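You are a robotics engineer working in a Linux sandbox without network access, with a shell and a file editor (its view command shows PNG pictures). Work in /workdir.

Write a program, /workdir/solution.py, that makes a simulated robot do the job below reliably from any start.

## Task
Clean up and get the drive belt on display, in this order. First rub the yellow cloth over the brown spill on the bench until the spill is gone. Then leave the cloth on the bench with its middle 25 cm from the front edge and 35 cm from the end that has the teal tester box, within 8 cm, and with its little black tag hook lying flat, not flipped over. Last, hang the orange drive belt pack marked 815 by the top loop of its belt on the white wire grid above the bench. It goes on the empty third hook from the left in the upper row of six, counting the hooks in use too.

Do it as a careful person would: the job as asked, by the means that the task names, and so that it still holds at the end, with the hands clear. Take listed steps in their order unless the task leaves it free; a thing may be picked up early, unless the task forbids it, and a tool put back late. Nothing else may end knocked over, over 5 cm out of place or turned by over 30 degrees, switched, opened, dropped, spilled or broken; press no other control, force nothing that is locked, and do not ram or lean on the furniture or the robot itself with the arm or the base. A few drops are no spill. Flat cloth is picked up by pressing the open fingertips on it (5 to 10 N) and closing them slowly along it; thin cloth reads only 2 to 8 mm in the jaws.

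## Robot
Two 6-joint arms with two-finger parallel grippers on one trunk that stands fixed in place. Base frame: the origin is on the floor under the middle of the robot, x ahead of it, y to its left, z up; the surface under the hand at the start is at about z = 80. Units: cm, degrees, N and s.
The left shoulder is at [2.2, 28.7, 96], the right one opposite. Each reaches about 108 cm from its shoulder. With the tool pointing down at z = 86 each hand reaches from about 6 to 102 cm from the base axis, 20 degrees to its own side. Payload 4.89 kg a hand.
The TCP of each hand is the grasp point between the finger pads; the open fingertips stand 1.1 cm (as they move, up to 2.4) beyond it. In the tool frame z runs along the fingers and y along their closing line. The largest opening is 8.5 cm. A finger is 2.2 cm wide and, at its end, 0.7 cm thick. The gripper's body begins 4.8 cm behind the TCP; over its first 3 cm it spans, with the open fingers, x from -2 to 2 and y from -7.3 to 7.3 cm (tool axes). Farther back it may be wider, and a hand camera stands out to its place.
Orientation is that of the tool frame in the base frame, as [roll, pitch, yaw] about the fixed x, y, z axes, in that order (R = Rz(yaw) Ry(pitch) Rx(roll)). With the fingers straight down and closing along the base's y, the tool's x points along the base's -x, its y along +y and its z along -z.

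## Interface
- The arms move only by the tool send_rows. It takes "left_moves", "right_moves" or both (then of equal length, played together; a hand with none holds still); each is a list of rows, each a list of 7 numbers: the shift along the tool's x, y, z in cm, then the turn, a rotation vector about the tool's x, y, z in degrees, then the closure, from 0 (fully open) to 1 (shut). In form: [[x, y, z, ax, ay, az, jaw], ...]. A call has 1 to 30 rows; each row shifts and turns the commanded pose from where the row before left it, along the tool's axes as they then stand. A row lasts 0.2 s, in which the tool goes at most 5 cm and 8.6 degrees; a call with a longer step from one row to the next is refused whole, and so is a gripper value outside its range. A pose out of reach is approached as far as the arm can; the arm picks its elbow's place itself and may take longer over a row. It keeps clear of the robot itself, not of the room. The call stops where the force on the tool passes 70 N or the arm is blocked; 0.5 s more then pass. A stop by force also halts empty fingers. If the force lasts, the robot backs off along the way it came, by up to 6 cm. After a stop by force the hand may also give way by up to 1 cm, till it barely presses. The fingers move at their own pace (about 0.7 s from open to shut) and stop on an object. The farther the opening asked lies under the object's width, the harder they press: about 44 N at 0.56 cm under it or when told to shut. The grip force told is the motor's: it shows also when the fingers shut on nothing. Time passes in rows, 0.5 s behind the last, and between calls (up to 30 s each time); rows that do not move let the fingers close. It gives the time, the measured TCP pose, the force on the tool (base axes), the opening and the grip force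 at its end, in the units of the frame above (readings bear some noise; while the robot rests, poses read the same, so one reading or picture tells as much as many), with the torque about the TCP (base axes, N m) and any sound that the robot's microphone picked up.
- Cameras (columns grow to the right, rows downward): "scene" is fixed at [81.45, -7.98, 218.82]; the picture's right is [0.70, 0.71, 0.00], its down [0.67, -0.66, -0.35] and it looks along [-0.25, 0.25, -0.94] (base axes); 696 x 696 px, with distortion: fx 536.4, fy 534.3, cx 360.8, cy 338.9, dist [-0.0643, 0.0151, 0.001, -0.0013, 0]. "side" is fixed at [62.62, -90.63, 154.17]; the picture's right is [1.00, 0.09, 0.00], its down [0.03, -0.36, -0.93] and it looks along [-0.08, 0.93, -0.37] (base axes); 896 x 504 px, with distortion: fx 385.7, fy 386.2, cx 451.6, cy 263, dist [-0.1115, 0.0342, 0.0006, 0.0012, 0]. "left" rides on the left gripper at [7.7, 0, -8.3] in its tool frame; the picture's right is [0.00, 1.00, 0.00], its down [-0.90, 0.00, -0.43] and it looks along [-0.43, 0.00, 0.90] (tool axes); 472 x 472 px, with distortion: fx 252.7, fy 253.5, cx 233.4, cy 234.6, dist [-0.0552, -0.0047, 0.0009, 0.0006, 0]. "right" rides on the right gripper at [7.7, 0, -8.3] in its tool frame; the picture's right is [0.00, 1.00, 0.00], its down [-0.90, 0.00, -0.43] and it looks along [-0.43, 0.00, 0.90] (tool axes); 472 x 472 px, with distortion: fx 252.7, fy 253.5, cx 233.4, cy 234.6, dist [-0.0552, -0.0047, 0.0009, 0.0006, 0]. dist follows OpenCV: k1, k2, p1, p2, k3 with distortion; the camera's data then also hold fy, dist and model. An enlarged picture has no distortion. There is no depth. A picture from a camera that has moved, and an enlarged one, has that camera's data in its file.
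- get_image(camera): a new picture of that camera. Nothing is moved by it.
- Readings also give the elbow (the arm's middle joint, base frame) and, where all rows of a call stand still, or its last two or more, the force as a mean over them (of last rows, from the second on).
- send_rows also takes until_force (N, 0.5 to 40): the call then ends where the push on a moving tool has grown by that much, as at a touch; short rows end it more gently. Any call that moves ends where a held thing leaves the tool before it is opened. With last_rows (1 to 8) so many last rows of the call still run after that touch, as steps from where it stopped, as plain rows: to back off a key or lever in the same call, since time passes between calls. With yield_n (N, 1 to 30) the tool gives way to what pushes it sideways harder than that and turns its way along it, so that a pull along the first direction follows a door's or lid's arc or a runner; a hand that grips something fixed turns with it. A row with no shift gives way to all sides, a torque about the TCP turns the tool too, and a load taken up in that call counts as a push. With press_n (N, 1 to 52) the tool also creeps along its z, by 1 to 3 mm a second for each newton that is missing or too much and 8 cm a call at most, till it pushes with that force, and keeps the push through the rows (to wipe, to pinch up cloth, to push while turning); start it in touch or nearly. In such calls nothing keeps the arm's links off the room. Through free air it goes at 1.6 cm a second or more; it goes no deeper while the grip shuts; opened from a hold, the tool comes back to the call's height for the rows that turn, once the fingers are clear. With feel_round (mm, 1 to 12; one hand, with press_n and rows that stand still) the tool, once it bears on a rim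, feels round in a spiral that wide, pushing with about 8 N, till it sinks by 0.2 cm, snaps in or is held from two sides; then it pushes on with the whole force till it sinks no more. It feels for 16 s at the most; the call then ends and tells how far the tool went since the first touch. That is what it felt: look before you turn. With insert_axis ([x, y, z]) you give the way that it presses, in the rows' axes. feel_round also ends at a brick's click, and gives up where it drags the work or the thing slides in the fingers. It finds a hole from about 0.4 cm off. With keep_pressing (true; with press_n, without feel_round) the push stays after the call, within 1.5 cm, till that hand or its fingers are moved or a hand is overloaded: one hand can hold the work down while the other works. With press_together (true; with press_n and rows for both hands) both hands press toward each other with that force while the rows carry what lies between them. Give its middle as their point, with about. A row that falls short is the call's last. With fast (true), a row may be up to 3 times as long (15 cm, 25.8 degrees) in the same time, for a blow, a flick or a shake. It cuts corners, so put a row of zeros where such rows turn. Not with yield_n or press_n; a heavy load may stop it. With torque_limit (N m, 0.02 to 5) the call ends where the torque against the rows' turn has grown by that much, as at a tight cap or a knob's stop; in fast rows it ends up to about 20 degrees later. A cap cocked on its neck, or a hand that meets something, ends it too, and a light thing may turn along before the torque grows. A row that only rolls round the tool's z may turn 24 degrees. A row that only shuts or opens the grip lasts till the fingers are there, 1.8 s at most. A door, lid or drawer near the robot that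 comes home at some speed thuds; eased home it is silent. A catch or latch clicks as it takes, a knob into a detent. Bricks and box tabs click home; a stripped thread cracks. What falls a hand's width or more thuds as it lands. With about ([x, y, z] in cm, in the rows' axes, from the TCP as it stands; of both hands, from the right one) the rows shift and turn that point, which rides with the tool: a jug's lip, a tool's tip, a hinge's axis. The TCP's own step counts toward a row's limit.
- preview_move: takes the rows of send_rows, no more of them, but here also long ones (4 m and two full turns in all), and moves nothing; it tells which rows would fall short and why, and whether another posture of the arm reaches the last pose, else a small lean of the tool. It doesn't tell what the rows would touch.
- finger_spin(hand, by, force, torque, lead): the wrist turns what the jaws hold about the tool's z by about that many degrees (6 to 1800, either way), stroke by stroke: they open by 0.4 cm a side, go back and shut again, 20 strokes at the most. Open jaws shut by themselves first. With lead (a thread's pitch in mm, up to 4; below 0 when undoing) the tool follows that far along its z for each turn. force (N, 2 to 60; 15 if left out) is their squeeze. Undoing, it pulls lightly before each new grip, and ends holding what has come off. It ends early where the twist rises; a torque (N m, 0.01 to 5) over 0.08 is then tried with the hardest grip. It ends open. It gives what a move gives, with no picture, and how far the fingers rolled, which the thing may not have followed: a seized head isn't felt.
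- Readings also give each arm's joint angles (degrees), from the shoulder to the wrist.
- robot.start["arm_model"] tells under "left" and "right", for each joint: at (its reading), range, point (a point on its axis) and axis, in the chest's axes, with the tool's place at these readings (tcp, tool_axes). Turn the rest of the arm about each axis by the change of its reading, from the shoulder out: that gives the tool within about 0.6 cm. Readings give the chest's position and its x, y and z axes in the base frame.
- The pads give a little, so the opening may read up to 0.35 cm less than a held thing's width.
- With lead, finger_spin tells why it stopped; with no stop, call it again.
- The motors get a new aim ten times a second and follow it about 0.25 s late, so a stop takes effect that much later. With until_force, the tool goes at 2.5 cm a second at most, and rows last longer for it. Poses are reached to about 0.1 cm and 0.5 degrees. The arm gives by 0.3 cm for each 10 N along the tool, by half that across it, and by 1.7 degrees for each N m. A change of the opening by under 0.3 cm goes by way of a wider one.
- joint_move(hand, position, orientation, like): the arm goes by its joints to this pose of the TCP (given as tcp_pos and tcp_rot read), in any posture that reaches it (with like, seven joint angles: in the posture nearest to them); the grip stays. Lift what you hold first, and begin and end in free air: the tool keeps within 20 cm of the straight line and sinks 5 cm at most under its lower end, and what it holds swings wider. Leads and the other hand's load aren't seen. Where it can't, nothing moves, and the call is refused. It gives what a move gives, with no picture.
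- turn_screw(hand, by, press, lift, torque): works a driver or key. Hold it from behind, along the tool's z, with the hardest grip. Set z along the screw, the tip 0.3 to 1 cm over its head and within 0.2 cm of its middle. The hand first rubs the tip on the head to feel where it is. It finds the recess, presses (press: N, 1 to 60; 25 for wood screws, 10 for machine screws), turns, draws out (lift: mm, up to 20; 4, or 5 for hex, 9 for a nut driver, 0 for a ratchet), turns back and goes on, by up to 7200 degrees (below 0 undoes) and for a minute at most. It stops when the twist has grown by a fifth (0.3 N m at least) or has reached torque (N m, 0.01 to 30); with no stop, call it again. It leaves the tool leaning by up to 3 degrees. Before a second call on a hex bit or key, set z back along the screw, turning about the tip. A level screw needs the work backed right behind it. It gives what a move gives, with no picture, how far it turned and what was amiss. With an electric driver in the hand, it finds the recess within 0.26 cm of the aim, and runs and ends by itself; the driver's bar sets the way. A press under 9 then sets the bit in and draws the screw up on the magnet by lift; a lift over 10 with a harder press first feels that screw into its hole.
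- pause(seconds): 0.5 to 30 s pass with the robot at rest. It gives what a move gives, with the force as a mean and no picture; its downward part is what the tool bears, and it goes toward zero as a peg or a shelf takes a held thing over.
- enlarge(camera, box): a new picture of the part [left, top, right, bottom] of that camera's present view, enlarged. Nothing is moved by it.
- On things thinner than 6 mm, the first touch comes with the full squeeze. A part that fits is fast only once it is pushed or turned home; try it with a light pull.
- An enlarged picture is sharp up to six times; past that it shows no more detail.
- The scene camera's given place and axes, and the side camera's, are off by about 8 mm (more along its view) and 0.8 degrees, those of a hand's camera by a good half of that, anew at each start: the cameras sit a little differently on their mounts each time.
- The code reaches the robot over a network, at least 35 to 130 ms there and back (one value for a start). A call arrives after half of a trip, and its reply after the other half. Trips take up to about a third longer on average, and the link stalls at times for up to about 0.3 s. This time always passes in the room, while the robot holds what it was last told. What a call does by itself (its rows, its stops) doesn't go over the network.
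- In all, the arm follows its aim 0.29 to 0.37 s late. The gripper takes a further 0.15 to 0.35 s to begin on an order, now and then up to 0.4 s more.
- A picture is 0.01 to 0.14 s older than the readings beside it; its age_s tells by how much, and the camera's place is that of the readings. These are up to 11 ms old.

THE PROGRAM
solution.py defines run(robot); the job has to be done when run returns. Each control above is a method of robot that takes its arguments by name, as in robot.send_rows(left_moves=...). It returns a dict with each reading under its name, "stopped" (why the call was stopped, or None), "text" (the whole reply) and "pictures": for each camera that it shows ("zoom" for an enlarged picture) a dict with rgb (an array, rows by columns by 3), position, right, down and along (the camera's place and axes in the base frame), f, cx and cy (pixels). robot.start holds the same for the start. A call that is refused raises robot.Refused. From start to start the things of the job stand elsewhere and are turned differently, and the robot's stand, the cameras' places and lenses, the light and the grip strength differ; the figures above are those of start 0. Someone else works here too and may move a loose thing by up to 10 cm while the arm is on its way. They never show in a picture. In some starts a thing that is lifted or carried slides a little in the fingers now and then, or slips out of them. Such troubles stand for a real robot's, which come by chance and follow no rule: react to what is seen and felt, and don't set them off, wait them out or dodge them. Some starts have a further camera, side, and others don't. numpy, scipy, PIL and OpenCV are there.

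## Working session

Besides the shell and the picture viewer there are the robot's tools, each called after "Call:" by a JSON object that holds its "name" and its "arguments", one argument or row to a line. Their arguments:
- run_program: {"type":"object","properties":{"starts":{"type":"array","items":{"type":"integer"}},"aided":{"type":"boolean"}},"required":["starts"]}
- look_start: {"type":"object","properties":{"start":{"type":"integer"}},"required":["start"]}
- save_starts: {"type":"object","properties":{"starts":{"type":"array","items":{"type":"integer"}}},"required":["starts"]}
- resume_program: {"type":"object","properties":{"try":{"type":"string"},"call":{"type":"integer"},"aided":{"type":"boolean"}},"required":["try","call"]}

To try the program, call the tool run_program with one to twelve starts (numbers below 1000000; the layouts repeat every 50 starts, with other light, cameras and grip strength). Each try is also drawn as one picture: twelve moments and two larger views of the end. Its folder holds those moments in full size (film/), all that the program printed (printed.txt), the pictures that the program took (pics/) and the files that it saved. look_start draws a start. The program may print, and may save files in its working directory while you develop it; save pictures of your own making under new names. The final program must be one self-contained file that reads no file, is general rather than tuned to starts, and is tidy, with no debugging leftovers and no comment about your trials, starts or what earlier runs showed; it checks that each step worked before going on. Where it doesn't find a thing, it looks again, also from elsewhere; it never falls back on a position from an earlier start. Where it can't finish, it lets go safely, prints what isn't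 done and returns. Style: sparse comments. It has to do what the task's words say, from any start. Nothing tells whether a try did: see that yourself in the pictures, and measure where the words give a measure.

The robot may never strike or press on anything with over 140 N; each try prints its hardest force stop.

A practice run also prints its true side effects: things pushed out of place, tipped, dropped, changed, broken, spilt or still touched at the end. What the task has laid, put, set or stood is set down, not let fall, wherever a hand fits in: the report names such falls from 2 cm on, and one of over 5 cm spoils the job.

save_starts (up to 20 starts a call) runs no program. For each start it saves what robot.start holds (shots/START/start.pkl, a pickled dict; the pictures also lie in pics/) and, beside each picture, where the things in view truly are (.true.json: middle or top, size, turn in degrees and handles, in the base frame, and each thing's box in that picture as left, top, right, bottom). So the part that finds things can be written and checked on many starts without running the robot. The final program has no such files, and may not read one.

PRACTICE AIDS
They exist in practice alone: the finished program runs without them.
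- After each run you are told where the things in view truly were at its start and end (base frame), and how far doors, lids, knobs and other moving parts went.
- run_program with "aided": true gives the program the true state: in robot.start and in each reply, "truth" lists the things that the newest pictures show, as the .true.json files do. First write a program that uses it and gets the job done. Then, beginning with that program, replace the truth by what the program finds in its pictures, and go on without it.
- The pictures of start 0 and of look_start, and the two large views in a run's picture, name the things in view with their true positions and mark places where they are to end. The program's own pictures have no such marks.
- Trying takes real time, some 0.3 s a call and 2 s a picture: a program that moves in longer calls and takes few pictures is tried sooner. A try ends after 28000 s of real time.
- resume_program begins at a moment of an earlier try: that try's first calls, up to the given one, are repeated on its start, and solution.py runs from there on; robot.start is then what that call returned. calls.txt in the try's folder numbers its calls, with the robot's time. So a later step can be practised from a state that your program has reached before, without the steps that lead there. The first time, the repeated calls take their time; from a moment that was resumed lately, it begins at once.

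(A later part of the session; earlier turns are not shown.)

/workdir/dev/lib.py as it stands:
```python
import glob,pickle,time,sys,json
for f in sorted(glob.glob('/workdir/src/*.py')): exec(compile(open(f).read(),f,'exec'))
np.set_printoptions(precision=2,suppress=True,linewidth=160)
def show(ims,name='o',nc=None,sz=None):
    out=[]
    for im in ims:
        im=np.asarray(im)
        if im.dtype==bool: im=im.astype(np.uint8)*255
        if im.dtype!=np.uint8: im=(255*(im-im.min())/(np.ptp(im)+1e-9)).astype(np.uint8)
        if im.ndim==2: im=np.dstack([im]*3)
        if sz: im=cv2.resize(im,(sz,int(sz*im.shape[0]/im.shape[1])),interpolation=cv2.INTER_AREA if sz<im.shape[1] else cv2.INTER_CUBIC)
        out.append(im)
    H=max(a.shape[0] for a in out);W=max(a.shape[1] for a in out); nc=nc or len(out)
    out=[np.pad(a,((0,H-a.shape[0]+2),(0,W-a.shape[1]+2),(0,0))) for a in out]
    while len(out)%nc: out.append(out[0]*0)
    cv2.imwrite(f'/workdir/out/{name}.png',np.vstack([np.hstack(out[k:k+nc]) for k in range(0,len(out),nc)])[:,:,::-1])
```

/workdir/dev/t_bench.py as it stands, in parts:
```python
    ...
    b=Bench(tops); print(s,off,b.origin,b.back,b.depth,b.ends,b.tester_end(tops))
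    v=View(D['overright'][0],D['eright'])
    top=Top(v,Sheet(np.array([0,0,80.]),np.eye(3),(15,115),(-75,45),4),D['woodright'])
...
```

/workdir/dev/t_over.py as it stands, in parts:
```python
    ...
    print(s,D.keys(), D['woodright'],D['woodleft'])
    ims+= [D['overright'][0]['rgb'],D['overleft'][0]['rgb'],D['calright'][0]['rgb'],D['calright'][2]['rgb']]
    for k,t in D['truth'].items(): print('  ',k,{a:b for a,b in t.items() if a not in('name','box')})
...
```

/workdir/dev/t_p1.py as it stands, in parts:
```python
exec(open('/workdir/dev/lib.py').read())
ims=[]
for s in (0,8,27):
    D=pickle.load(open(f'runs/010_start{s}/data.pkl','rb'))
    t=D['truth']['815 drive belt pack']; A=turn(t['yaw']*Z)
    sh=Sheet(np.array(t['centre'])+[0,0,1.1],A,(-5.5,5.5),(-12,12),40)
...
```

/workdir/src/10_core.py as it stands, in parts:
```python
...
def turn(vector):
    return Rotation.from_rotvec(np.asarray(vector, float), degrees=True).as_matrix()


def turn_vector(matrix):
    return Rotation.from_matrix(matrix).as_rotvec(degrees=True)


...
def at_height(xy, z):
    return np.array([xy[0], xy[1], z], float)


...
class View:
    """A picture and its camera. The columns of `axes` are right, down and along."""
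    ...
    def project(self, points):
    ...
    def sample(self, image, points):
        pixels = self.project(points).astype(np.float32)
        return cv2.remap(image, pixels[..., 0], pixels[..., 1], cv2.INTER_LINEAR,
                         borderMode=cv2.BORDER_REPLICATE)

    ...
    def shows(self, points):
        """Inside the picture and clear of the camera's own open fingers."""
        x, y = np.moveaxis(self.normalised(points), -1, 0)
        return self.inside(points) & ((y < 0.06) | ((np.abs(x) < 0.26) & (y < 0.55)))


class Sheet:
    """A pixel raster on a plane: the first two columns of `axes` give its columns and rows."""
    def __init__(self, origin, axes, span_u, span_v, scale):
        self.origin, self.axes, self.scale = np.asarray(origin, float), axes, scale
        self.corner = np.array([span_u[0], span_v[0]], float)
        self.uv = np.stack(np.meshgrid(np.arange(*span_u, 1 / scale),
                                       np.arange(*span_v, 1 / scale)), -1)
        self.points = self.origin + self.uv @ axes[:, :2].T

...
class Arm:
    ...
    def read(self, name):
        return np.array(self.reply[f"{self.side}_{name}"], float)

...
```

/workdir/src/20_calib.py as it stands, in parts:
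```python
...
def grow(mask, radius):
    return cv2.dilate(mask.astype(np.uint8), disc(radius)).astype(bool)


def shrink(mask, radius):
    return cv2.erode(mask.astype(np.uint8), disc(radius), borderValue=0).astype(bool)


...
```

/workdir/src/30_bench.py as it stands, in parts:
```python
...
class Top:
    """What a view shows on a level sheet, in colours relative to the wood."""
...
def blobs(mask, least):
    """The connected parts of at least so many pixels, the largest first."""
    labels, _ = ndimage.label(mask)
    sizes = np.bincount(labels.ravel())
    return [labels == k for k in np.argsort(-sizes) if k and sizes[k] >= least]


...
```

View /workdir/out/o.png

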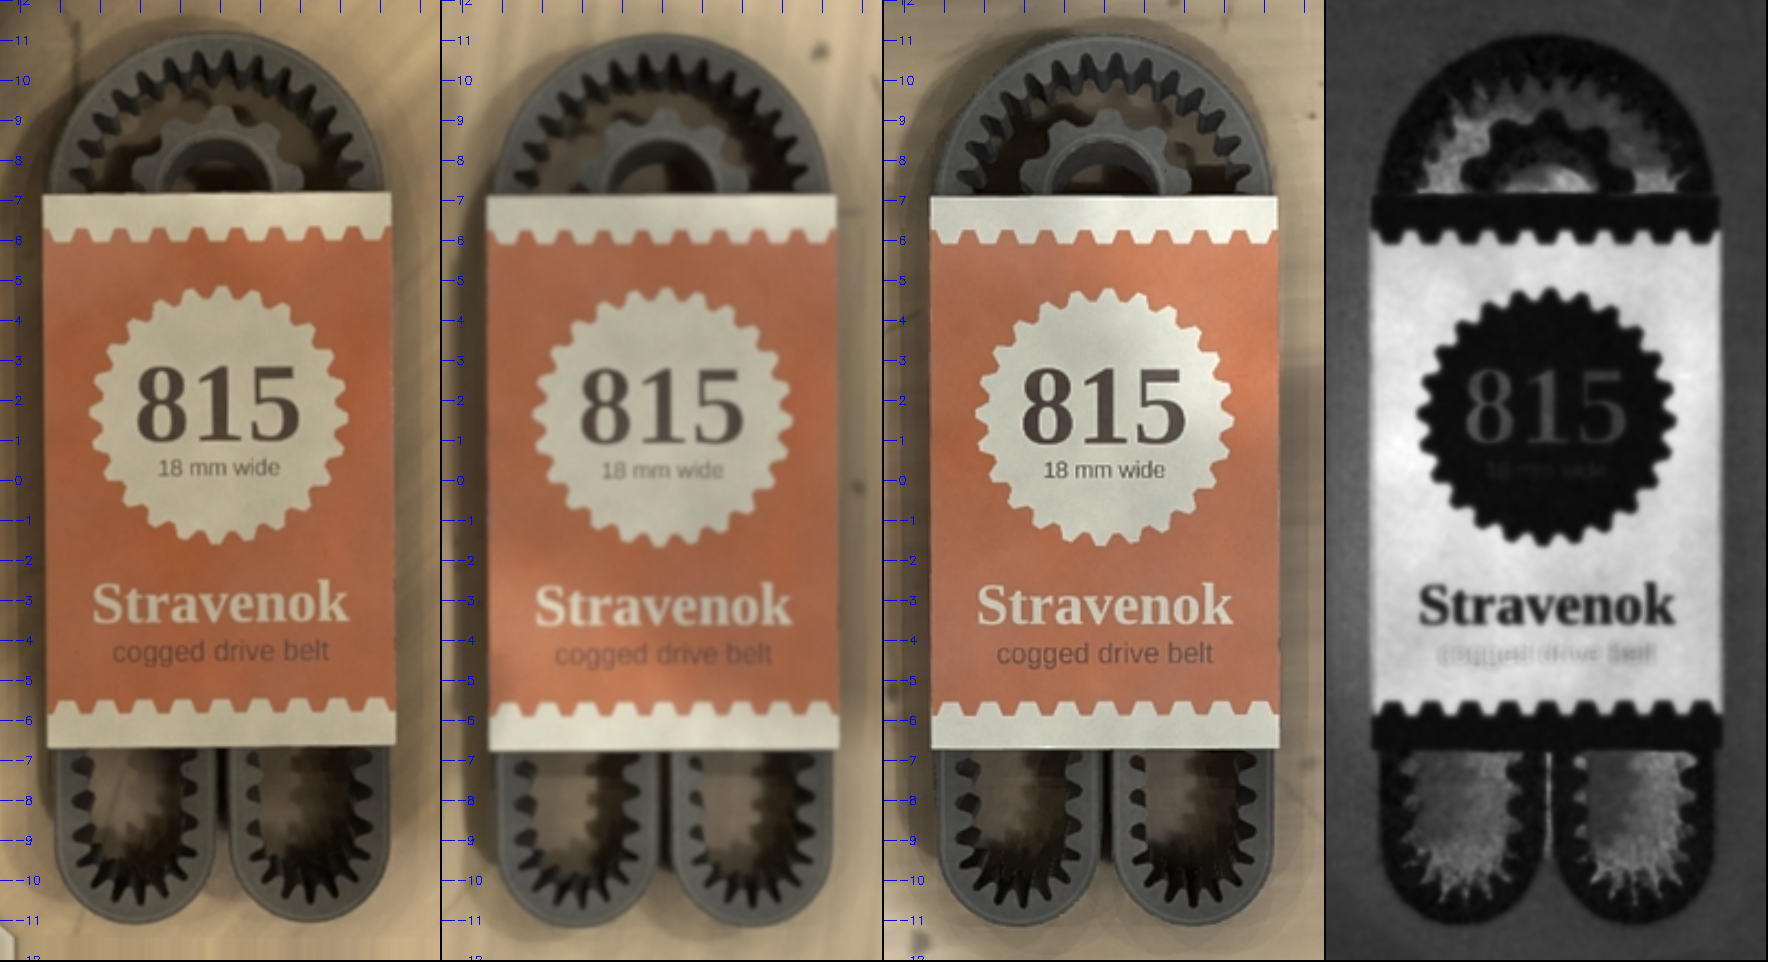

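```bash
cd /workdir; cat > src/40_pack.py <<'E'


# ---------------------------------------------------------------- seeing the pack
# In the pack's own axes u runs across it, v toward its top loop and w out of its face.

PACK_HALF = np.array([4.35, 11.25, 1.1])
PACK_EYE = np.array([0, 7.83, 0])
PACK_GRIP = np.array([0, -7.83, 1.5])


class Pack:
    def __init__(self, middle, axes, score=0.0):
        self.middle, self.axes, self.score = middle, axes, score

    def place(self, local):
        return self.middle + np.asarray(local, float) @ self.axes.T

    def moved(self, change, pivot):
        """Shifted by change[:3] and turned by change[3:] about `pivot`, all in its own axes."""
        axes = self.axes @ turn(change[3:])
        return Pack(self.place(pivot + change[:3]) - axes @ pivot, axes)

    def gap_to(self, other):
        ends = [PACK_EYE, PACK_GRIP]
        return np.linalg.norm(self.place(ends) - other.place(ends), axis=1).max()


def sleeve_print(blur, lowest):
    """Points on the sleeve's face, and how orange it is there: toothed bands and a gear badge."""
    sheet = Sheet(PACK_HALF[2] * Z, np.eye(3), (-5.0, 5.01), (-7.2, 7.6), 20)
    u, v = sheet.uv[..., 0], sheet.uv[..., 1]

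    def teeth(phase):
        return np.clip(1.6 * np.cos(phase), -1, 1)

    bands = 5.9 + 0.16 * teeth(np.pi * u * 8 / PACK_HALF[0]) - np.abs(v - 0.2)
    badge = np.hypot(u, v - 1.59) - 3.11 - 0.11 * teeth(24 * np.arctan2(v - 1.59, u) + 0.7)
    inside = np.minimum(np.minimum(bands, badge), PACK_HALF[0] - np.abs(u))
    orange = cv2.GaussianBlur(np.clip(0.5 + 20 * inside, 0, 1), (0, 0), 20 * blur)
    lettering = (((np.abs(u) < 3.4 + blur) & (np.abs(v + 3.6) < 1.3 + blur))
                 | (np.hypot(u, v - 1.59) < 2.4))
    used = ~lettering & (v > lowest) & (np.abs(v - 0.2) < 6.8)
    if lowest > -PACK_HALF[1]:
        used &= np.abs(u) < PACK_HALF[0] - 0.1 - blur
    thinned = np.s_[::2 + int(6 * blur), ::2 + int(6 * blur)]
    return sheet.points[thinned][used[thinned]], orange[thinned][used[thinned]]


def redness(view, blur):
    red, green, _ = np.moveaxis(cv2.GaussianBlur(view.rgb.astype(np.float32), (0, 0), 0.6), -1, 0)
    return cv2.GaussianBlur((red - green) / (red + green + 20), (0, 0), blur)


def standardised(values):
    values = values - values.mean(-1, keepdims=True)
    return values / (values.std(-1, keepdims=True) + 1e-6)


def fit_pack(view, guess, slack, pivot=np.zeros(3), lowest=-np.inf, blurs=(0.5, 0.25, 0.1)):
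    """The pose near `guess` at which the sleeve's print matches the view best.

    `slack` tells how far it is likely to be off, in the terms of Pack.moved.
    """
    change, score = np.zeros(6), 0.0
    pixels_per_cm = view.focal[0] / np.linalg.norm(guess.middle - view.position)
    for blur in blurs:
        points, orange = sleeve_print(blur, lowest)
        shown = view.shows(guess.moved(change, pivot).place(points))
        if shown.mean() < 0.45:
            return guess
        points, orange = points[shown], standardised(orange[shown])
        image = redness(view, 0.7 * blur * pixels_per_cm)

        def seen(x):
            pixels = view.project(guess.moved(x, pivot).place(points))
            return standardised(ndimage.map_coordinates(image, pixels.T[::-1], order=1, mode="nearest"))

        change = least_squares(lambda x: np.append(seen(x) - orange, x / slack), change,
                               loss="soft_l1", f_scale=0.5, x_scale=[1, 1, 1, 10, 10, 10],
                               xtol=1e-4, ftol=1e-4, max_nfev=25).x
        score = np.mean(seen(change) * orange)
    found = guess.moved(change, pivot)
    found.score = score
    return found


LYING_FLAT = np.array([3, 3, 0.02, 0.1, 0.1, 20])
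LYING_ANYHOW = np.array([3, 3, 2, 15, 15, 20])
HELD = np.array([0.1, 0.5, 0.5, 5, 2, 2])


def find_pack(view, wood, bench, plan):
    """The pack that lies on the bench, as well as this view shows it."""
    sheet = Sheet(at_height(plan.origin, bench.height + 2 * PACK_HALF[2]), plan.axes, *plan.spans, 3)
    top = Top(view, sheet, wood)
    orange = top.shown & (top.red > 0.2) & (top.yellow < 0.45) & bench.carries(sheet.points)
    found = []
    for blob in blobs(shrink(grow(orange, 2), 2), 35 * sheet.scale ** 2)[:4]:
        middle, sides, angle = cv2.minAreaRect(sheet.points[blob][:, :2].astype(np.float32))
        if max(sides) > 17 or min(sides) < 5:
            continue
        for half_turn in (0, 180):
            axes = turn((angle + half_turn + 90 * (sides[0] > sides[1])) * Z)
            guess = Pack(at_height(middle, bench.height + PACK_HALF[2]), axes)
            found.append(fit_pack(view, guess, LYING_FLAT))
            if 0.5 < found[-1].score < 0.9:
                found.append(fit_pack(view, found[-1], LYING_ANYHOW))
                found[-1].score -= 0.03
    best = max(found, key=lambda pack: pack.score, default=None)
    return best if best is not None and best.score > 0.75 else None
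E
python - <<'E'
s=open('/workdir/src/10_core.py').read()
s=s.replace('''        self.corner = np.array([span_u[0], span_v[0]], float)
''','''        self.spans = span_u, span_v
        self.corner = np.array([span_u[0], span_v[0]], float)
''')
open('/workdir/src/10_core.py','w').write(s)
E
cat > dev/t_p2.py <<'E'
exec(open('/workdir/dev/lib.py').read())
class B:
    height=79.97
    def carries(self,p,m=0): return p[...,0]<104
plan=Sheet(80*Z,np.eye(3),(0,135),(-125,135),3)
def rep(tag,p,T):
    if p is None: print(tag,None); return
    print(tag,'%.3f'%p.score,T.axes.T@(p.middle-T.middle),turn_vector(T.axes.T@p.axes),'%.1fs'%(time.time()-t0))
for s in (0,8,27):
    D=pickle.load(open(f'runs/010_start{s}/data.pkl','rb'))
    t=D['truth']['815 drive belt pack']; T=Pack(np.array(t['centre']),turn(t['yaw']*Z))
    for key,i in (('overleft',0),('calleft',0),('calleft',1),('calleft',2),('calleft',3),('pack',0),('pack',1),('overright',0)):
        h='right' if 'right' in key else 'left'
        t0=time.time(); v=View(D[key][i],D['e'+h]); rep(f'{s} {key}{i}',find_pack(v,D['wood'+h],B(),plan),T)
    for key,i in (('pack',0),('pack',1),('calleft',0)):
        t0=time.time(); v=View(D[key][i],D['eleft']); rep(f'   free {key}{i}',fit_pack(v,T,LYING_ANYHOW),T)
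E
python dev/t_p2.py
```

```text
0 overleft0 0.865 [ 0.02  0.06 -0.03] [-0.07  0.36  0.99] 1.3s
0 calleft0 0.813 [ 0.09 -0.04  0.12] [-0.2   0.26  0.98] 2.1s
0 calleft1 0.796 [0.08 0.07 0.02] [0.22 0.88 0.99] 1.8s
0 calleft2 0.929 [0.   0.06 0.07] [ 0.02 -0.01  0.84] 1.2s
0 calleft3 0.912 [ 0.    0.08 -0.02] [-0.01 -0.05  0.81] 1.0s
0 pack0 0.935 [ 0.01  0.   -0.  ] [-0.01  0.02  0.94] 1.1s
0 pack1 0.931 [-0.03  0.03 -0.01] [ 0.02 -0.01  0.77] 1.2s
0 overright0 None
   free pack0 0.935 [-0.01 -0.    0.02] [0.03 0.03 0.04] 0.2s
   free pack1 0.931 [-0.04  0.02  0.02] [-0.03 -0.03  0.12] 0.3s
   free calleft0 0.812 [0.01 0.03 0.03] [-0.15  0.22  0.01] 0.3s
8 overleft0 0.821 [ 0.08 -0.05 -0.  ] [-0.    0.3   0.32] 1.4s
8 calleft0 None
8 calleft1 0.833 [ 0.16 -0.05  0.08] [0.51 0.7  0.74] 1.5s
8 calleft2 0.928 [ 0.01 -0.06  0.33] [ 0.03  0.16 -0.4 ] 1.5s
8 calleft3 0.888 [ 0.07 -0.06  0.02] [-0.07  0.55  0.36] 1.8s
8 pack0 0.922 [ 0.02 -0.05 -0.  ] [ 0.03 -0.01  0.61] 0.8s
8 pack1 0.929 [-0.   -0.03  0.06] [-0.01 -0.01  0.16] 0.9s
8 overright0 None
   free pack0 0.924 [ 0.02 -0.07  0.11] [0.03 0.05 0.  ] 0.4s
   free pack1 0.929 [ 0.   -0.04  0.08] [-0.36  0.    0.07] 0.3s
   free calleft0 0.740 [-0.04 -0.02  0.  ] [-0.02  0.23  0.05] 0.2s
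27 overleft0 0.890 [-0.04 -0.01 -0.03] [-0.08  0.07  0.04] 1.1s
27 calleft0 0.933 [-0.   -0.   -0.02] [-0.2   0.29  0.63] 1.5s
27 calleft1 0.798 [ 0.02 -0.02 -0.03] [-0.04  1.03  0.17] 1.4s
27 calleft2 0.947 [ 0.03 -0.01 -0.02] [ 0.01  0.02 -0.38] 1.1s
27 calleft3 0.886 [-0.15 -0.07  0.15] [-0.01 -1.57 -0.1 ] 3.0s
27 pack0 0.936 [ 0.03 -0.05 -0.01] [0.   0.02 0.14] 1.6s
27 pack1 0.932 [-0.01 -0.03 -0.02] [ 0.01  0.06 -0.09] 1.6s
27 overright0 None
   free pack0 0.936 [ 0.02 -0.05  0.02] [-0.01  0.09 -0.08] 0.5s
   free pack1 0.932 [-0.   -0.03  0.02] [0.06 0.01 0.03] 0.4s
   free calleft0 0.935 [-0.   -0.04  0.02] [-0.28  0.21  0.05] 1.0s
```

```bash
cd /workdir; sed -i 's/red, green, _ = np.moveaxis(cv2.GaussianBlur(view.rgb.astype(np.float32), (0, 0), 0.6), -1, 0)/red, green, _ = np.moveaxis(cv2.GaussianBlur(view.rgb.astype(float), (0, 0), 0.6), -1, 0)/' src/40_pack.py; python dev/t_p2.py
cat > dev/t_p3.py <<'E'
exec(open('/workdir/dev/lib.py').read())
class B:
    height=79.97
    def carries(self,p,m=0): return p[...,0]<104
plan=Sheet(80*Z,np.eye(3),(0,135),(-125,135),3)
ims=[]
for s in (0,8,27):
    D=pickle.load(open(f'runs/010_start{s}/data.pkl','rb'))
    B.height=D['zleft']
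    v=View(D['pack'][1],D['eleft']); p=find_pack(v,D['woodleft'],B(),plan)
    sh=Sheet(p.place([0,0,1.1]),p.axes,(-5,5.01),(-7.2,7.6),20)
    I=v.sample(redness(v,0.3).astype(np.float32),sh.points); u,w=sh.uv[...,0],sh.uv[...,1]
    use=~(((np.abs(u)<3.5)&(np.abs(w+3.6)<1.4))|(np.hypot(u,w-1.59)<2.4))&(np.abs(w-.2)<6.8)&(np.abs(u)<4.2)
    def model(x):
        teeth=lambda ph,o:np.clip(1.6*np.cos(ph)+o,-1,1)
        bands=x[0]+x[1]*teeth(np.pi*(u-x[12])*8/x[2],x[10])-np.abs(w-x[3])
        badge=np.hypot(u-x[13],w-x[4])-x[5]-x[6]*teeth(24*np.arctan2(w-x[4],u-x[13])+x[7],x[11])
        return cv2.GaussianBlur(np.clip(.5+20*np.minimum(bands,badge),0,1),(0,0),20*x[8])
    def res(x): return standardised(model(x)[use])-standardised(I[use].astype(float))
    best=min((least_squares(res,[5.9,.16,4.35,.2,1.59,3.11,.11,ph,.06,0,0,0,0,0],diff_step=None) for ph in (0,1.5,3,4.5)),key=lambda r:r.cost)
    print(np.round(best.x,3),1-best.cost/use.sum())
    ims+=[I,model(best.x)]
show(ims,'o',6,300)
E
python dev/t_p3.py
```

```text
0 overleft0 0.914 [ 0.27 -0.4   2.32] [-12.66   3.01   1.45] 0.9s
0 calleft0 0.829 [ 0.14 -0.06  0.16] [-1.05  2.13  1.65] 1.1s
0 calleft1 0.846 [0.36 0.14 0.3 ] [ 5.13  6.18 -1.07] 1.1s
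0 calleft2 0.930 [-0.    0.05  0.15] [0.04 0.   0.44] 0.7s
0 calleft3 0.939 [-0.13 -0.43  0.74] [-2.65 -0.49 -0.22] 0.7s
0 pack0 0.936 [-0.   -0.01  0.07] [0.04 0.   0.39] 0.8s
0 pack1 0.932 [-0.04  0.02  0.04] [0.   0.01 0.35] 0.9s
0 overright0 None
   free pack0 0.937 [-0.01  0.    0.1 ] [1.66 0.38 0.41] 0.4s
   free pack1 0.932 [-0.04  0.02  0.07] [0.16 0.36 0.37] 0.4s
   free calleft0 0.852 [ 1.03 -0.7   1.09] [-4.23  5.25  5.5 ] 0.2s
8 overleft0 0.866 [ 0.72 -0.54  3.57] [-18.25   9.58   3.08] 1.5s
8 calleft0 0.757 [-0.24  0.03 -0.22] [-0.01  2.75  0.69] 1.2s
8 calleft1 0.890 [0.55 0.27 0.78] [ 5.26  4.55 -1.68] 0.9s
8 calleft2 0.931 [ 0.02 -0.06  0.47] [0.01 0.72 0.05] 0.7s
8 calleft3 0.931 [ 0.4  -0.83  1.06] [-3.68  2.    1.7 ] 0.7s
8 pack0 0.924 [ 0.02 -0.07  0.18] [0.   0.02 0.18] 0.7s
8 pack1 0.929 [ 0.   -0.04  0.14] [-0.    0.02  0.23] 0.9s
8 overright0 None
   free pack0 0.924 [ 0.01 -0.09  0.27] [-2.27  0.49  0.07] 0.3s
   free pack1 0.929 [-0.01 -0.05  0.17] [-0.4   0.7   0.22] 0.3s
   free calleft0 0.760 [-0.37  0.07 -0.36] [0.28 3.46 0.7 ] 0.2s
27 overleft0 0.921 [ 0.09 -0.53  1.8 ] [-8.39  0.65  0.4 ] 0.7s
27 calleft0 0.948 [ 0.11 -0.6   0.53] [-1.69  0.38  0.6 ] 0.7s
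27 calleft1 0.800 [-0.04 -0.01 -0.08] [-0.27  1.65  0.61] 0.9s
27 calleft2 0.947 [ 0.03 -0.02 -0.02] [-0.02  0.08 -0.17] 0.7s
27 calleft3 0.913 [-0.35 -0.3   0.56] [-2.44 -3.84 -1.56] 0.6s
27 pack0 0.936 [ 0.02 -0.06  0.06] [ 0.02  0.06 -0.22] 0.8s
27 pack1 0.932 [-0.   -0.04  0.03] [-0.01  0.06 -0.03] 0.9s
27 overright0 None
   free pack0 0.937 [ 0.   -0.05  0.08] [ 0.96  2.04 -0.11] 0.4s
   free pack1 0.933 [-0.02 -0.04  0.05] [-0.15  1.71  0.01] 0.3s
   free calleft0 0.948 [ 0.13 -0.68  0.61] [-1.9   0.5   0.66] 0.2s
[  6.67   0.88   4.64   0.2    1.59   3.08   0.15   0.73   0.09 -40.63  -2.31   0.05   0.05   0.01] 0.97011706300351
[  6.23   0.47   4.63   0.21   1.58   3.09   0.15   0.77   0.11 -56.43  -2.07   0.09   0.     0.01] 0.976511303261002
[  6.49   0.7    4.63   0.21   1.59   3.08   0.15   0.72   0.1  -41.16  -2.22   0.04   0.02   0.01] 0.9702828846696107
```

```bash
cd /workdir; sed -i 's/(u-x\[12\])\*8\/x\[2\]/(u-x[12])*10\/x[2]/; s/for ph in (0,1.5,3,4.5)/for ph in (.7,)/' dev/t_p3.py; sed -i 's/np.pi \* u \* 8 \/ PACK_HALF/np.pi * u * 10 \/ PACK_HALF/' src/40_pack.py; python dev/t_p3.py
```

```text
[ 6.39  0.59  4.18  0.2   1.59  3.09  0.15  0.76  0.09  8.16 -2.13  0.04  0.03  0.01] 0.9704820313492755
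[ 6.46  0.69  4.15  0.2   1.59  3.1   0.15  0.77  0.1  24.37 -2.17  0.09  0.    0.01] 0.9767425024987221
[  6.43   0.63   4.15   0.2    1.59   3.09   0.15   0.75   0.09 -40.76  -2.17   0.     0.     0.01] 0.9707464992283622
```

View /workdir/out/o.png

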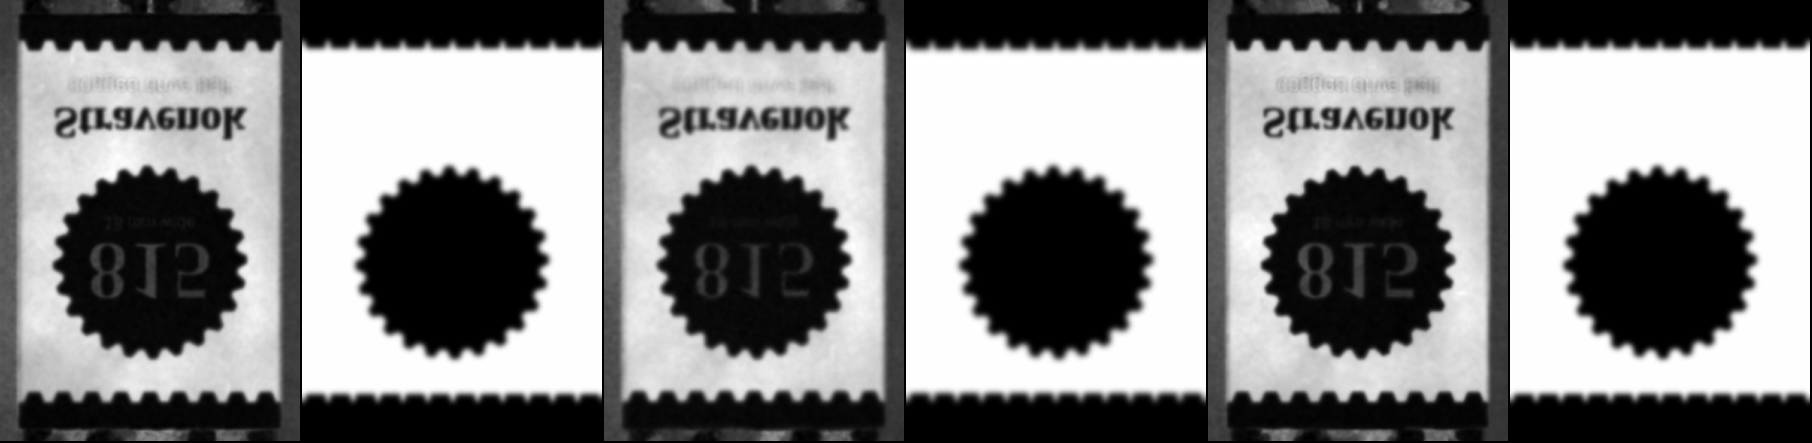

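```bash
cd /workdir; sed -i 's/(u-x\[12\])\*10\/x\[2\]/(u-x[12])*9\/x[2]/; s/\[5.9,.16,/[5.9,-.16,/' dev/t_p3.py; sed -i 's/5.9 + 0.16 \* teeth(np.pi \* u \* 10 \/ PACK_HALF/5.9 - 0.16 * teeth(np.pi * u * 9 \/ PACK_HALF/' src/40_pack.py; python dev/t_p3.py
```

```text
[   5.9    -0.18    4.36    0.2     1.59    3.1     0.14    0.76    0.07 -285.42    0.38    0.04    0.01    0.01] 0.9949547550462243
[   5.89   -0.18    4.36    0.2     1.59    3.1     0.14    0.77    0.08 -106.02    0.47    0.09    0.01    0.01] 0.9964110821840857
[ 5.9  -0.18  4.36  0.2   1.59  3.09  0.15  0.75  0.07 57.08  0.37  0.03  0.01  0.01] 0.9947760594391367
```

```bash
cd /workdir; python - <<'E'
s=open('/workdir/src/40_pack.py').read()
a=s.index('    def teeth(phase):'); b=s.index('    inside = np.minimum')
s=s[:a]+'''    band_teeth = np.clip(1.6 * np.cos(9 * np.pi * u / PACK_HALF[0]) + 0.4, -1, 1)
    badge_teeth = np.clip(1.6 * np.cos(24 * np.arctan2(v - 1.59, u) + 0.76), -1, 1)
    bands = 5.9 - 0.18 * band_teeth - np.abs(v - 0.2)
    badge = np.hypot(u, v - 1.59) - 3.1 - 0.14 * badge_teeth
'''+s[b:]
s=s.replace("(-7.2, 7.6), 20)\n    u, v = sheet.uv[..., 0], sheet.uv[..., 1]\n\n","(-7.2, 7.6), 20)\n    u, v = sheet.uv[..., 0], sheet.uv[..., 1]\n")
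open('/workdir/src/40_pack.py','w').write(s)
E
python dev/t_p2.py
cat >> dev/lib.py <<'E'
def load_pic(f):
    j=json.load(open(f[:-4]+'.json')); p={k:(np.array(v) if isinstance(v,list) else v) for k,v in j.items()}
    p['rgb']=cv2.imread(f)[:,:,::-1].copy(); return p
E
cat > dev/t_p4.py <<'E'
exec(open('/workdir/dev/lib.py').read())
D=pickle.load(open(f'runs/010_start27/data.pkl','rb'))
ims=[]
for n,c,tilt,yaw in (('022',[53.7,15.5,128.4],90,-70),('029',[95.6,22.4,137.3],68,-90),('051',[106.6,22.5,134.5],90,-91)):
    v=View(load_pic(f'runs/011_start27/pics/{n}_zoom.png'),D['eright'])
    v.shows=v.inside
    T=Pack(np.array(c),turn(yaw*Z)@turn(tilt*X))
    for d in ([0,0,0,0,0,0],[0,.4,.3,4,0,1],[0,-.4,-.3,-4,1,-2],[0,.8,0,8,0,0],[0,0,0,0,0,6]):
        t0=time.time(); p=fit_pack(v,T.moved(np.array(d,float),PACK_GRIP),HELD,PACK_GRIP,-2)
        print(n,'%.3f'%p.score,p.place(PACK_EYE),T.place(PACK_EYE),turn_vector(T.axes.T@p.axes),'%.1f'%(time.time()-t0))
    ims.append(v.rgb)
show(ims)
E
python dev/t_p4.py
```

```text
0 overleft0 0.916 [ 0.26 -0.39  2.26] [-11.77   3.19   1.47] 1.7s
0 calleft0 0.830 [ 0.08 -0.02  0.11] [-0.61  1.51  0.95] 1.8s
0 calleft1 0.821 [1.04 0.28 1.13] [10.36  8.64 -2.76] 1.7s
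0 calleft2 0.949 [0.   0.05 0.1 ] [0.06 0.01 0.5 ] 1.2s
0 calleft3 0.946 [-0.11 -0.37  0.66] [-2.16 -0.28  0.06] 1.1s
0 pack0 0.956 [ 0.   -0.01  0.03] [0.06 0.01 0.49] 1.2s
0 pack1 0.961 [-0.03  0.03 -0.01] [0.03 0.01 0.48] 1.5s
0 overright0 None
   free pack0 0.957 [-0.01  0.01  0.06] [2.21 0.61 0.56] 0.4s
   free pack1 0.961 [-0.04  0.03  0.01] [0.62 0.44 0.49] 0.6s
   free calleft0 0.854 [ 1.03 -0.71  1.09] [-3.81  5.28  5.42] 0.4s
8 overleft0 0.867 [ 0.72 -0.53  3.57] [-17.54   9.47   3.01] 2.0s
8 calleft0 0.756 [-0.12 -0.01 -0.1 ] [-0.01  2.27  0.46] 1.5s
8 calleft1 0.889 [0.52 0.26 0.77] [ 4.69  4.2  -1.55] 1.5s
8 calleft2 0.942 [ 0.01 -0.06  0.44] [0.04 1.16 0.32] 1.3s
8 calleft3 0.934 [ 0.39 -0.81  1.03] [-3.29  1.84  1.52] 1.2s
8 pack0 0.940 [ 0.03 -0.07  0.14] [0.01 0.03 0.26] 1.2s
8 pack1 0.956 [ 0.01 -0.04  0.07] [0.01 0.02 0.27] 1.1s
8 overright0 None
   free pack0 0.941 [ 0.01 -0.07  0.17] [0.26 0.93 0.26] 0.7s
   free pack1 0.956 [-0.   -0.04  0.09] [0.19 0.56 0.28] 0.3s
   free calleft0 0.759 [-0.25  0.03 -0.24] [0.31 2.91 0.43] 0.3s
27 overleft0 0.923 [ 0.08 -0.51  1.72] [-7.48  0.62  0.4 ] 1.1s
27 calleft0 0.955 [ 0.09 -0.53  0.46] [-1.36  0.34  0.46] 1.1s
27 calleft1 0.808 [-0.05 -0.01 -0.08] [-0.13  1.38  0.2 ] 1.4s
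27 calleft2 0.968 [ 0.03 -0.02 -0.02] [-0.02  0.03  0.05] 1.2s
27 calleft3 0.910 [-0.34 -0.3   0.58] [-1.72 -3.13 -0.79] 1.2s
27 pack0 0.955 [ 0.03 -0.06  0.03] [0.03 0.09 0.05] 1.4s
27 pack1 0.961 [ 0.   -0.03 -0.02] [0.01 0.08 0.09] 1.5s
27 overright0 None
   free pack0 0.956 [ 0.   -0.04  0.02] [2.01 1.96 0.06] 0.6s
   free pack1 0.962 [-0.02 -0.03 -0.01] [0.35 1.49 0.11] 0.5s
   free calleft0 0.956 [ 0.11 -0.63  0.55] [-1.58  0.47  0.52] 0.4s
022 0.591 [ 56.12  13.64 136.39] [ 53.7   15.5  136.23] [ -8.44  13.97 -10.87] 0.6
022 0.336 [ 54.3   12.3  136.22] [ 53.7   15.5  136.23] [ -1.15   6.75 -10.63] 0.7
022 0.591 [ 56.14  13.6  136.38] [ 53.7   15.5  136.23] [ -8.54  13.91 -10.89] 0.5
022 0.088 [ 49.95  14.73 138.81] [ 53.7   15.5  136.23] [13.2  -2.98  2.1 ] 0.4
022 0.678 [ 55.06  13.8  136.74] [ 53.7   15.5  136.23] [-0.58 -3.72 -9.68] 0.7
029 0.981 [ 98.52  22.51 144.48] [ 98.53  22.4  144.56] [-0.11  0.05 -0.08] 0.4
029 0.981 [ 98.52  22.51 144.48] [ 98.53  22.4  144.56] [-0.12  0.06 -0.07] 0.5
029 0.981 [ 98.52  22.51 144.48] [ 98.53  22.4  144.56] [-0.11  0.06 -0.08] 0.5
029 0.320 [ 94.81  22.08 145.8 ] [ 98.53  22.4  144.56] [24.19  4.79  2.82] 0.6
029 0.982 [ 98.53  22.52 144.49] [ 98.53  22.4  144.56] [-0.12  0.06 -0.07] 0.4
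051 0.994 [106.7   22.66 142.25] [106.6   22.5  142.33] [ 0.01  0.74 -0.2 ] 0.3
051 0.993 [106.7   22.66 142.25] [106.6   22.5  142.33] [-0.    0.73 -0.2 ] 0.3
051 0.994 [106.7   22.66 142.25] [106.6   22.5  142.33] [ 0.03  0.76 -0.21] 0.3
051 0.993 [106.7   22.66 142.25] [106.6   22.5  142.33] [ 0.02  0.74 -0.21] 0.3
051 0.994 [106.7   22.66 142.25] [106.6   22.5  142.33] [-0.    0.74 -0.19] 0.3
```

View /workdir/out/o.png

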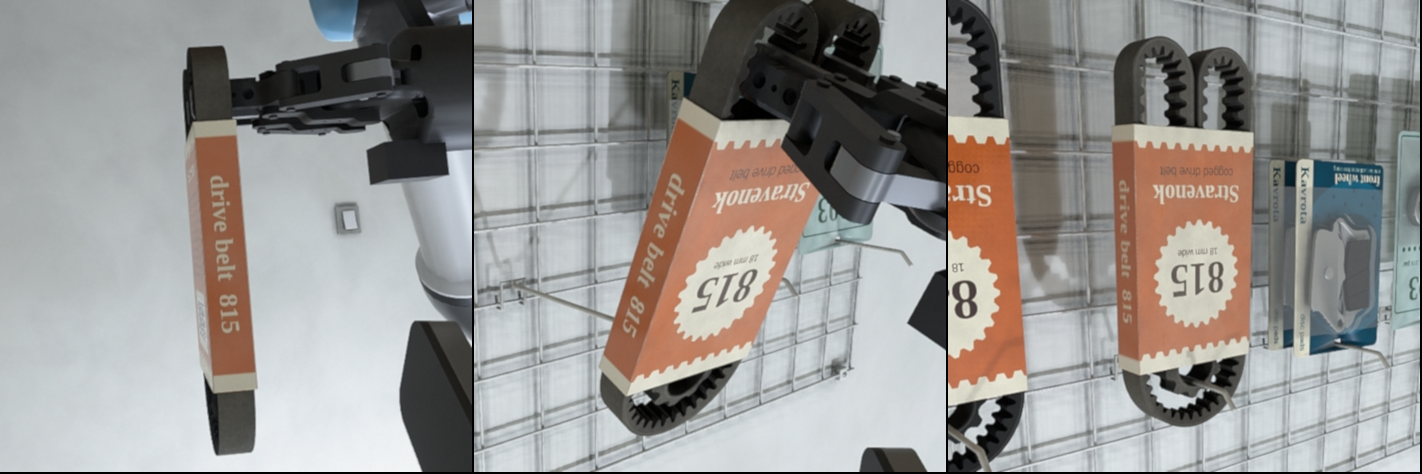

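```bash
cd /workdir; python - <<'E'
s=open('/workdir/src/40_pack.py').read()
a=s.index('    inside = np.minimum'); b=s.index('def redness')
s=s[:a]+'''    orange = cv2.GaussianBlur(np.clip(0.5 + 20 * np.minimum(bands, badge), 0, 1), (0, 0), 20 * blur)
    lettering = (((np.abs(u) < 3.4 + blur) & (np.abs(v + 3.6) < 1.3 + blur))
                 | (np.hypot(u, v - 1.59) < 2.4))
    used = ~lettering & (v > lowest) & (np.abs(v - 0.2) < 6.8) & (np.abs(u) < 4.2 - 0.6 * blur)
    thinned = np.s_[::2 + int(6 * blur), ::2 + int(6 * blur)]
    return sheet.points[thinned][used[thinned]], orange[thinned][used[thinned]]


'''+s[b:]
a=s.index('def standardised')
s=s[:a]+'''def standardised(values):
    return (values - values.mean()) / (values.std() + 1e-6)


def fit_pack(view, guess, slack, pivot=np.zeros(3), lowest=-np.inf):
    """The pose near `guess` at which the sleeve's print matches the view best.

    `slack` tells how far the guess is likely to be off, in the terms of Pack.moved.
    """
    pixels_per_cm = view.focal[0] / np.linalg.norm(guess.middle - view.position)
    changes = np.vstack([np.zeros(6), 1.5 * slack * np.random.default_rng(0).normal(size=(400, 6))])
    for blur in (0.5, 0.25, 0.1):
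        points, orange = sleeve_print(blur, lowest)
        shown = view.shows(guess.moved(changes[0], pivot).place(points))
        if shown.mean() < 0.45:
            return Pack(guess.middle, guess.axes)
        points, orange = points[shown], standardised(orange[shown])
        image = redness(view, 0.7 * blur * pixels_per_cm)

        def seen(change):
            pixels = view.project(guess.moved(change, pivot).place(points))
            return standardised(ndimage.map_coordinates(image, pixels.T[::-1], order=1, mode="nearest"))

        changes = [least_squares(lambda x: np.append(seen(x) - orange, x / slack),
                                 max(changes, key=lambda x: seen(x) @ orange),
                                 loss="soft_l1", f_scale=0.5, x_scale=slack,
                                 xtol=1e-4, ftol=1e-4, max_nfev=25).x]
    found = guess.moved(changes[0], pivot)
    found.score = np.mean(seen(changes[0]) * orange)
    return found


LYING_FLAT = np.array([0.7, 0.7, 0.001, 0.01, 0.01, 4])
LYING_ANYHOW = np.array([0.7, 0.7, 1, 8, 8, 4])
HELD = np.array([0.15, 0.5, 0.4, 6, 2, 3])


def find_pack(view, wood, bench, plan):
    """The pack that lies on the bench, as well as this view shows it."""
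    sheet = Sheet(at_height(plan.origin, bench.height + 2 * PACK_HALF[2]), plan.axes, *plan.spans, 3)
    top = Top(view, sheet, wood)
    orange = top.shown & (top.red > 0.2) & (top.yellow < 0.45) & bench.carries(sheet.points)
    found = []
    for blob in blobs(shrink(grow(orange, 2), 2), 35 * sheet.scale ** 2)[:4]:
        middle, sides, angle = cv2.minAreaRect(sheet.points[blob][:, :2].astype(np.float32))
        if max(sides) < 18 and min(sides) > 5:
            for half_turn in (0, 180):
                axes = turn((angle + half_turn + 90 * (sides[0] > sides[1])) * Z)
                guess = Pack(at_height(middle, bench.height + PACK_HALF[2]), axes)
                found.append(fit_pack(view, guess, LYING_FLAT))
    best = max(found, key=lambda pack: pack.score, default=None)
    return best if best is not None and best.score > 0.7 else None
'''
open('/workdir/src/40_pack.py','w').write(s)
E
python dev/t_p2.py; python dev/t_p4.py | tail -10
cat > dev/t_g0.py <<'E'
exec(open('/workdir/dev/lib.py').read())
ims=[]
for s in (0,8,27):
    D=pickle.load(open(f'runs/010_start{s}/data.pkl','rb'))
    ims+=[p['rgb'][::-1,::-1] for p in D['grid']]
show(ims,'o',4)
ims=[]
for s in (0,8,27):
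    D=pickle.load(open(f'runs/010_start{s}/data.pkl','rb'))
    ims+=[p['rgb'][::-1,::-1] for p in D['hookL']+D['hookR']]
show(ims,'o2',4,400)
E
python dev/t_g0.py
```

```text
0 overleft0 0.952 [ 0.02  0.05 -0.03] [-0.    0.    0.59] 1.5s
0 calleft0 0.972 [-0.03  0.07 -0.03] [0.   0.   0.58] 1.6s
0 calleft1 0.980 [-0.01  0.04 -0.03] [0.   0.   0.52] 1.6s
0 calleft2 0.989 [ 0.03  0.05 -0.03] [0.   0.   0.45] 1.6s
0 calleft3 0.979 [ 0.01  0.08 -0.03] [ 0.   -0.    0.49] 1.6s
0 pack0 0.991 [ 0.01 -0.   -0.03] [0.   0.   0.49] 1.4s
0 pack1 0.995 [-0.02  0.03 -0.03] [-0.   0.   0.5] 1.4s
0 overright0 0.750 [ 1.59  1.46 -0.03] [-0.   -0.   92.42] 1.3s
   free pack0 0.991 [ 0.01 -0.   -0.09] [0.43 0.35 0.49] 0.6s
   free pack1 0.995 [-0.02  0.03 -0.06] [ 0.04 -0.    0.5 ] 0.6s
   free calleft0 0.972 [-0.05  0.08 -0.05] [0.08 0.31 0.62] 0.6s
8 overleft0 0.937 [-0.   -0.05 -0.03] [-0.    0.    0.44] 1.2s
8 calleft0 0.956 [-0.06 -0.02 -0.03] [0.   0.   0.39] 1.3s
8 calleft1 0.972 [-0.01 -0.11 -0.03] [0.   0.   0.27] 1.5s
8 calleft2 0.982 [ 0.02 -0.06 -0.03] [0.   0.   0.29] 1.3s
8 calleft3 0.965 [ 0.01 -0.03 -0.03] [-0.    0.    0.24] 1.3s
8 pack0 0.985 [ 0.05 -0.06 -0.03] [0.   0.   0.27] 1.3s
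8 pack1 0.996 [ 0.01 -0.03 -0.03] [0.   0.   0.25] 1.2s
8 overright0 None
   free pack0 0.985 [ 0.04 -0.05 -0.08] [1.05 0.29 0.26] 0.5s
   free pack1 0.996 [ 0.01 -0.03 -0.03] [0.27 0.3  0.26] 0.5s
   free calleft0 0.957 [-0.2   0.02 -0.17] [0.51 0.46 0.2 ] 0.5s
27 overleft0 0.952 [-0.02 -0.03 -0.03] [-0.    0.    0.08] 1.2s
27 calleft0 0.974 [-0.03  0.01 -0.03] [-0.    0.    0.15] 1.1s
27 calleft1 0.978 [-0.01 -0.02 -0.03] [-0.   -0.    0.13] 1.2s
27 calleft2 0.988 [ 0.01 -0.02 -0.03] [-0.   -0.    0.13] 1.2s
27 calleft3 0.982 [ 0.01 -0.03 -0.03] [0.   0.   0.08] 1.2s
27 pack0 0.990 [ 0.04 -0.05 -0.03] [0.   0.   0.12] 1.3s
27 pack1 0.995 [ 0.01 -0.03 -0.03] [-0.    0.    0.13] 1.0s
27 overright0 None
   free pack0 0.990 [ 0.03 -0.05 -0.13] [0.52 0.55 0.12] 0.5s
   free pack1 0.995 [ 0.   -0.03 -0.09] [-0.14  0.31  0.13] 0.5s
   free calleft0 0.974 [-0.02 -0.05  0.02] [-0.22  0.12  0.19] 0.5s
029 0.981 [ 98.53  22.52 144.49] [ 98.53  22.4  144.56] [-0.1   0.06 -0.1 ] 0.4
029 0.981 [ 98.53  22.52 144.49] [ 98.53  22.4  144.56] [-0.1   0.06 -0.09] 0.4
029 0.981 [ 98.53  22.52 144.49] [ 98.53  22.4  144.56] [-0.09  0.06 -0.1 ] 0.5
029 0.981 [ 98.54  22.53 144.49] [ 98.53  22.4  144.56] [-0.09  0.07 -0.1 ] 0.5
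029 0.981 [ 98.53  22.52 144.49] [ 98.53  22.4  144.56] [-0.1   0.07 -0.08] 0.5
051 0.994 [106.7   22.66 142.25] [106.6   22.5  142.33] [ 0.02  0.74 -0.21] 0.4
051 0.993 [106.7   22.66 142.25] [106.6   22.5  142.33] [ 0.01  0.73 -0.21] 0.4
051 0.994 [106.71  22.67 142.26] [106.6   22.5  142.33] [ 0.05  0.77 -0.23] 0.3
051 0.993 [106.7   22.66 142.25] [106.6   22.5  142.33] [ 0.04  0.75 -0.22] 0.4
051 0.994 [106.7   22.66 142.25] [106.6   22.5  142.33] [ 0.02  0.74 -0.21] 0.4
```

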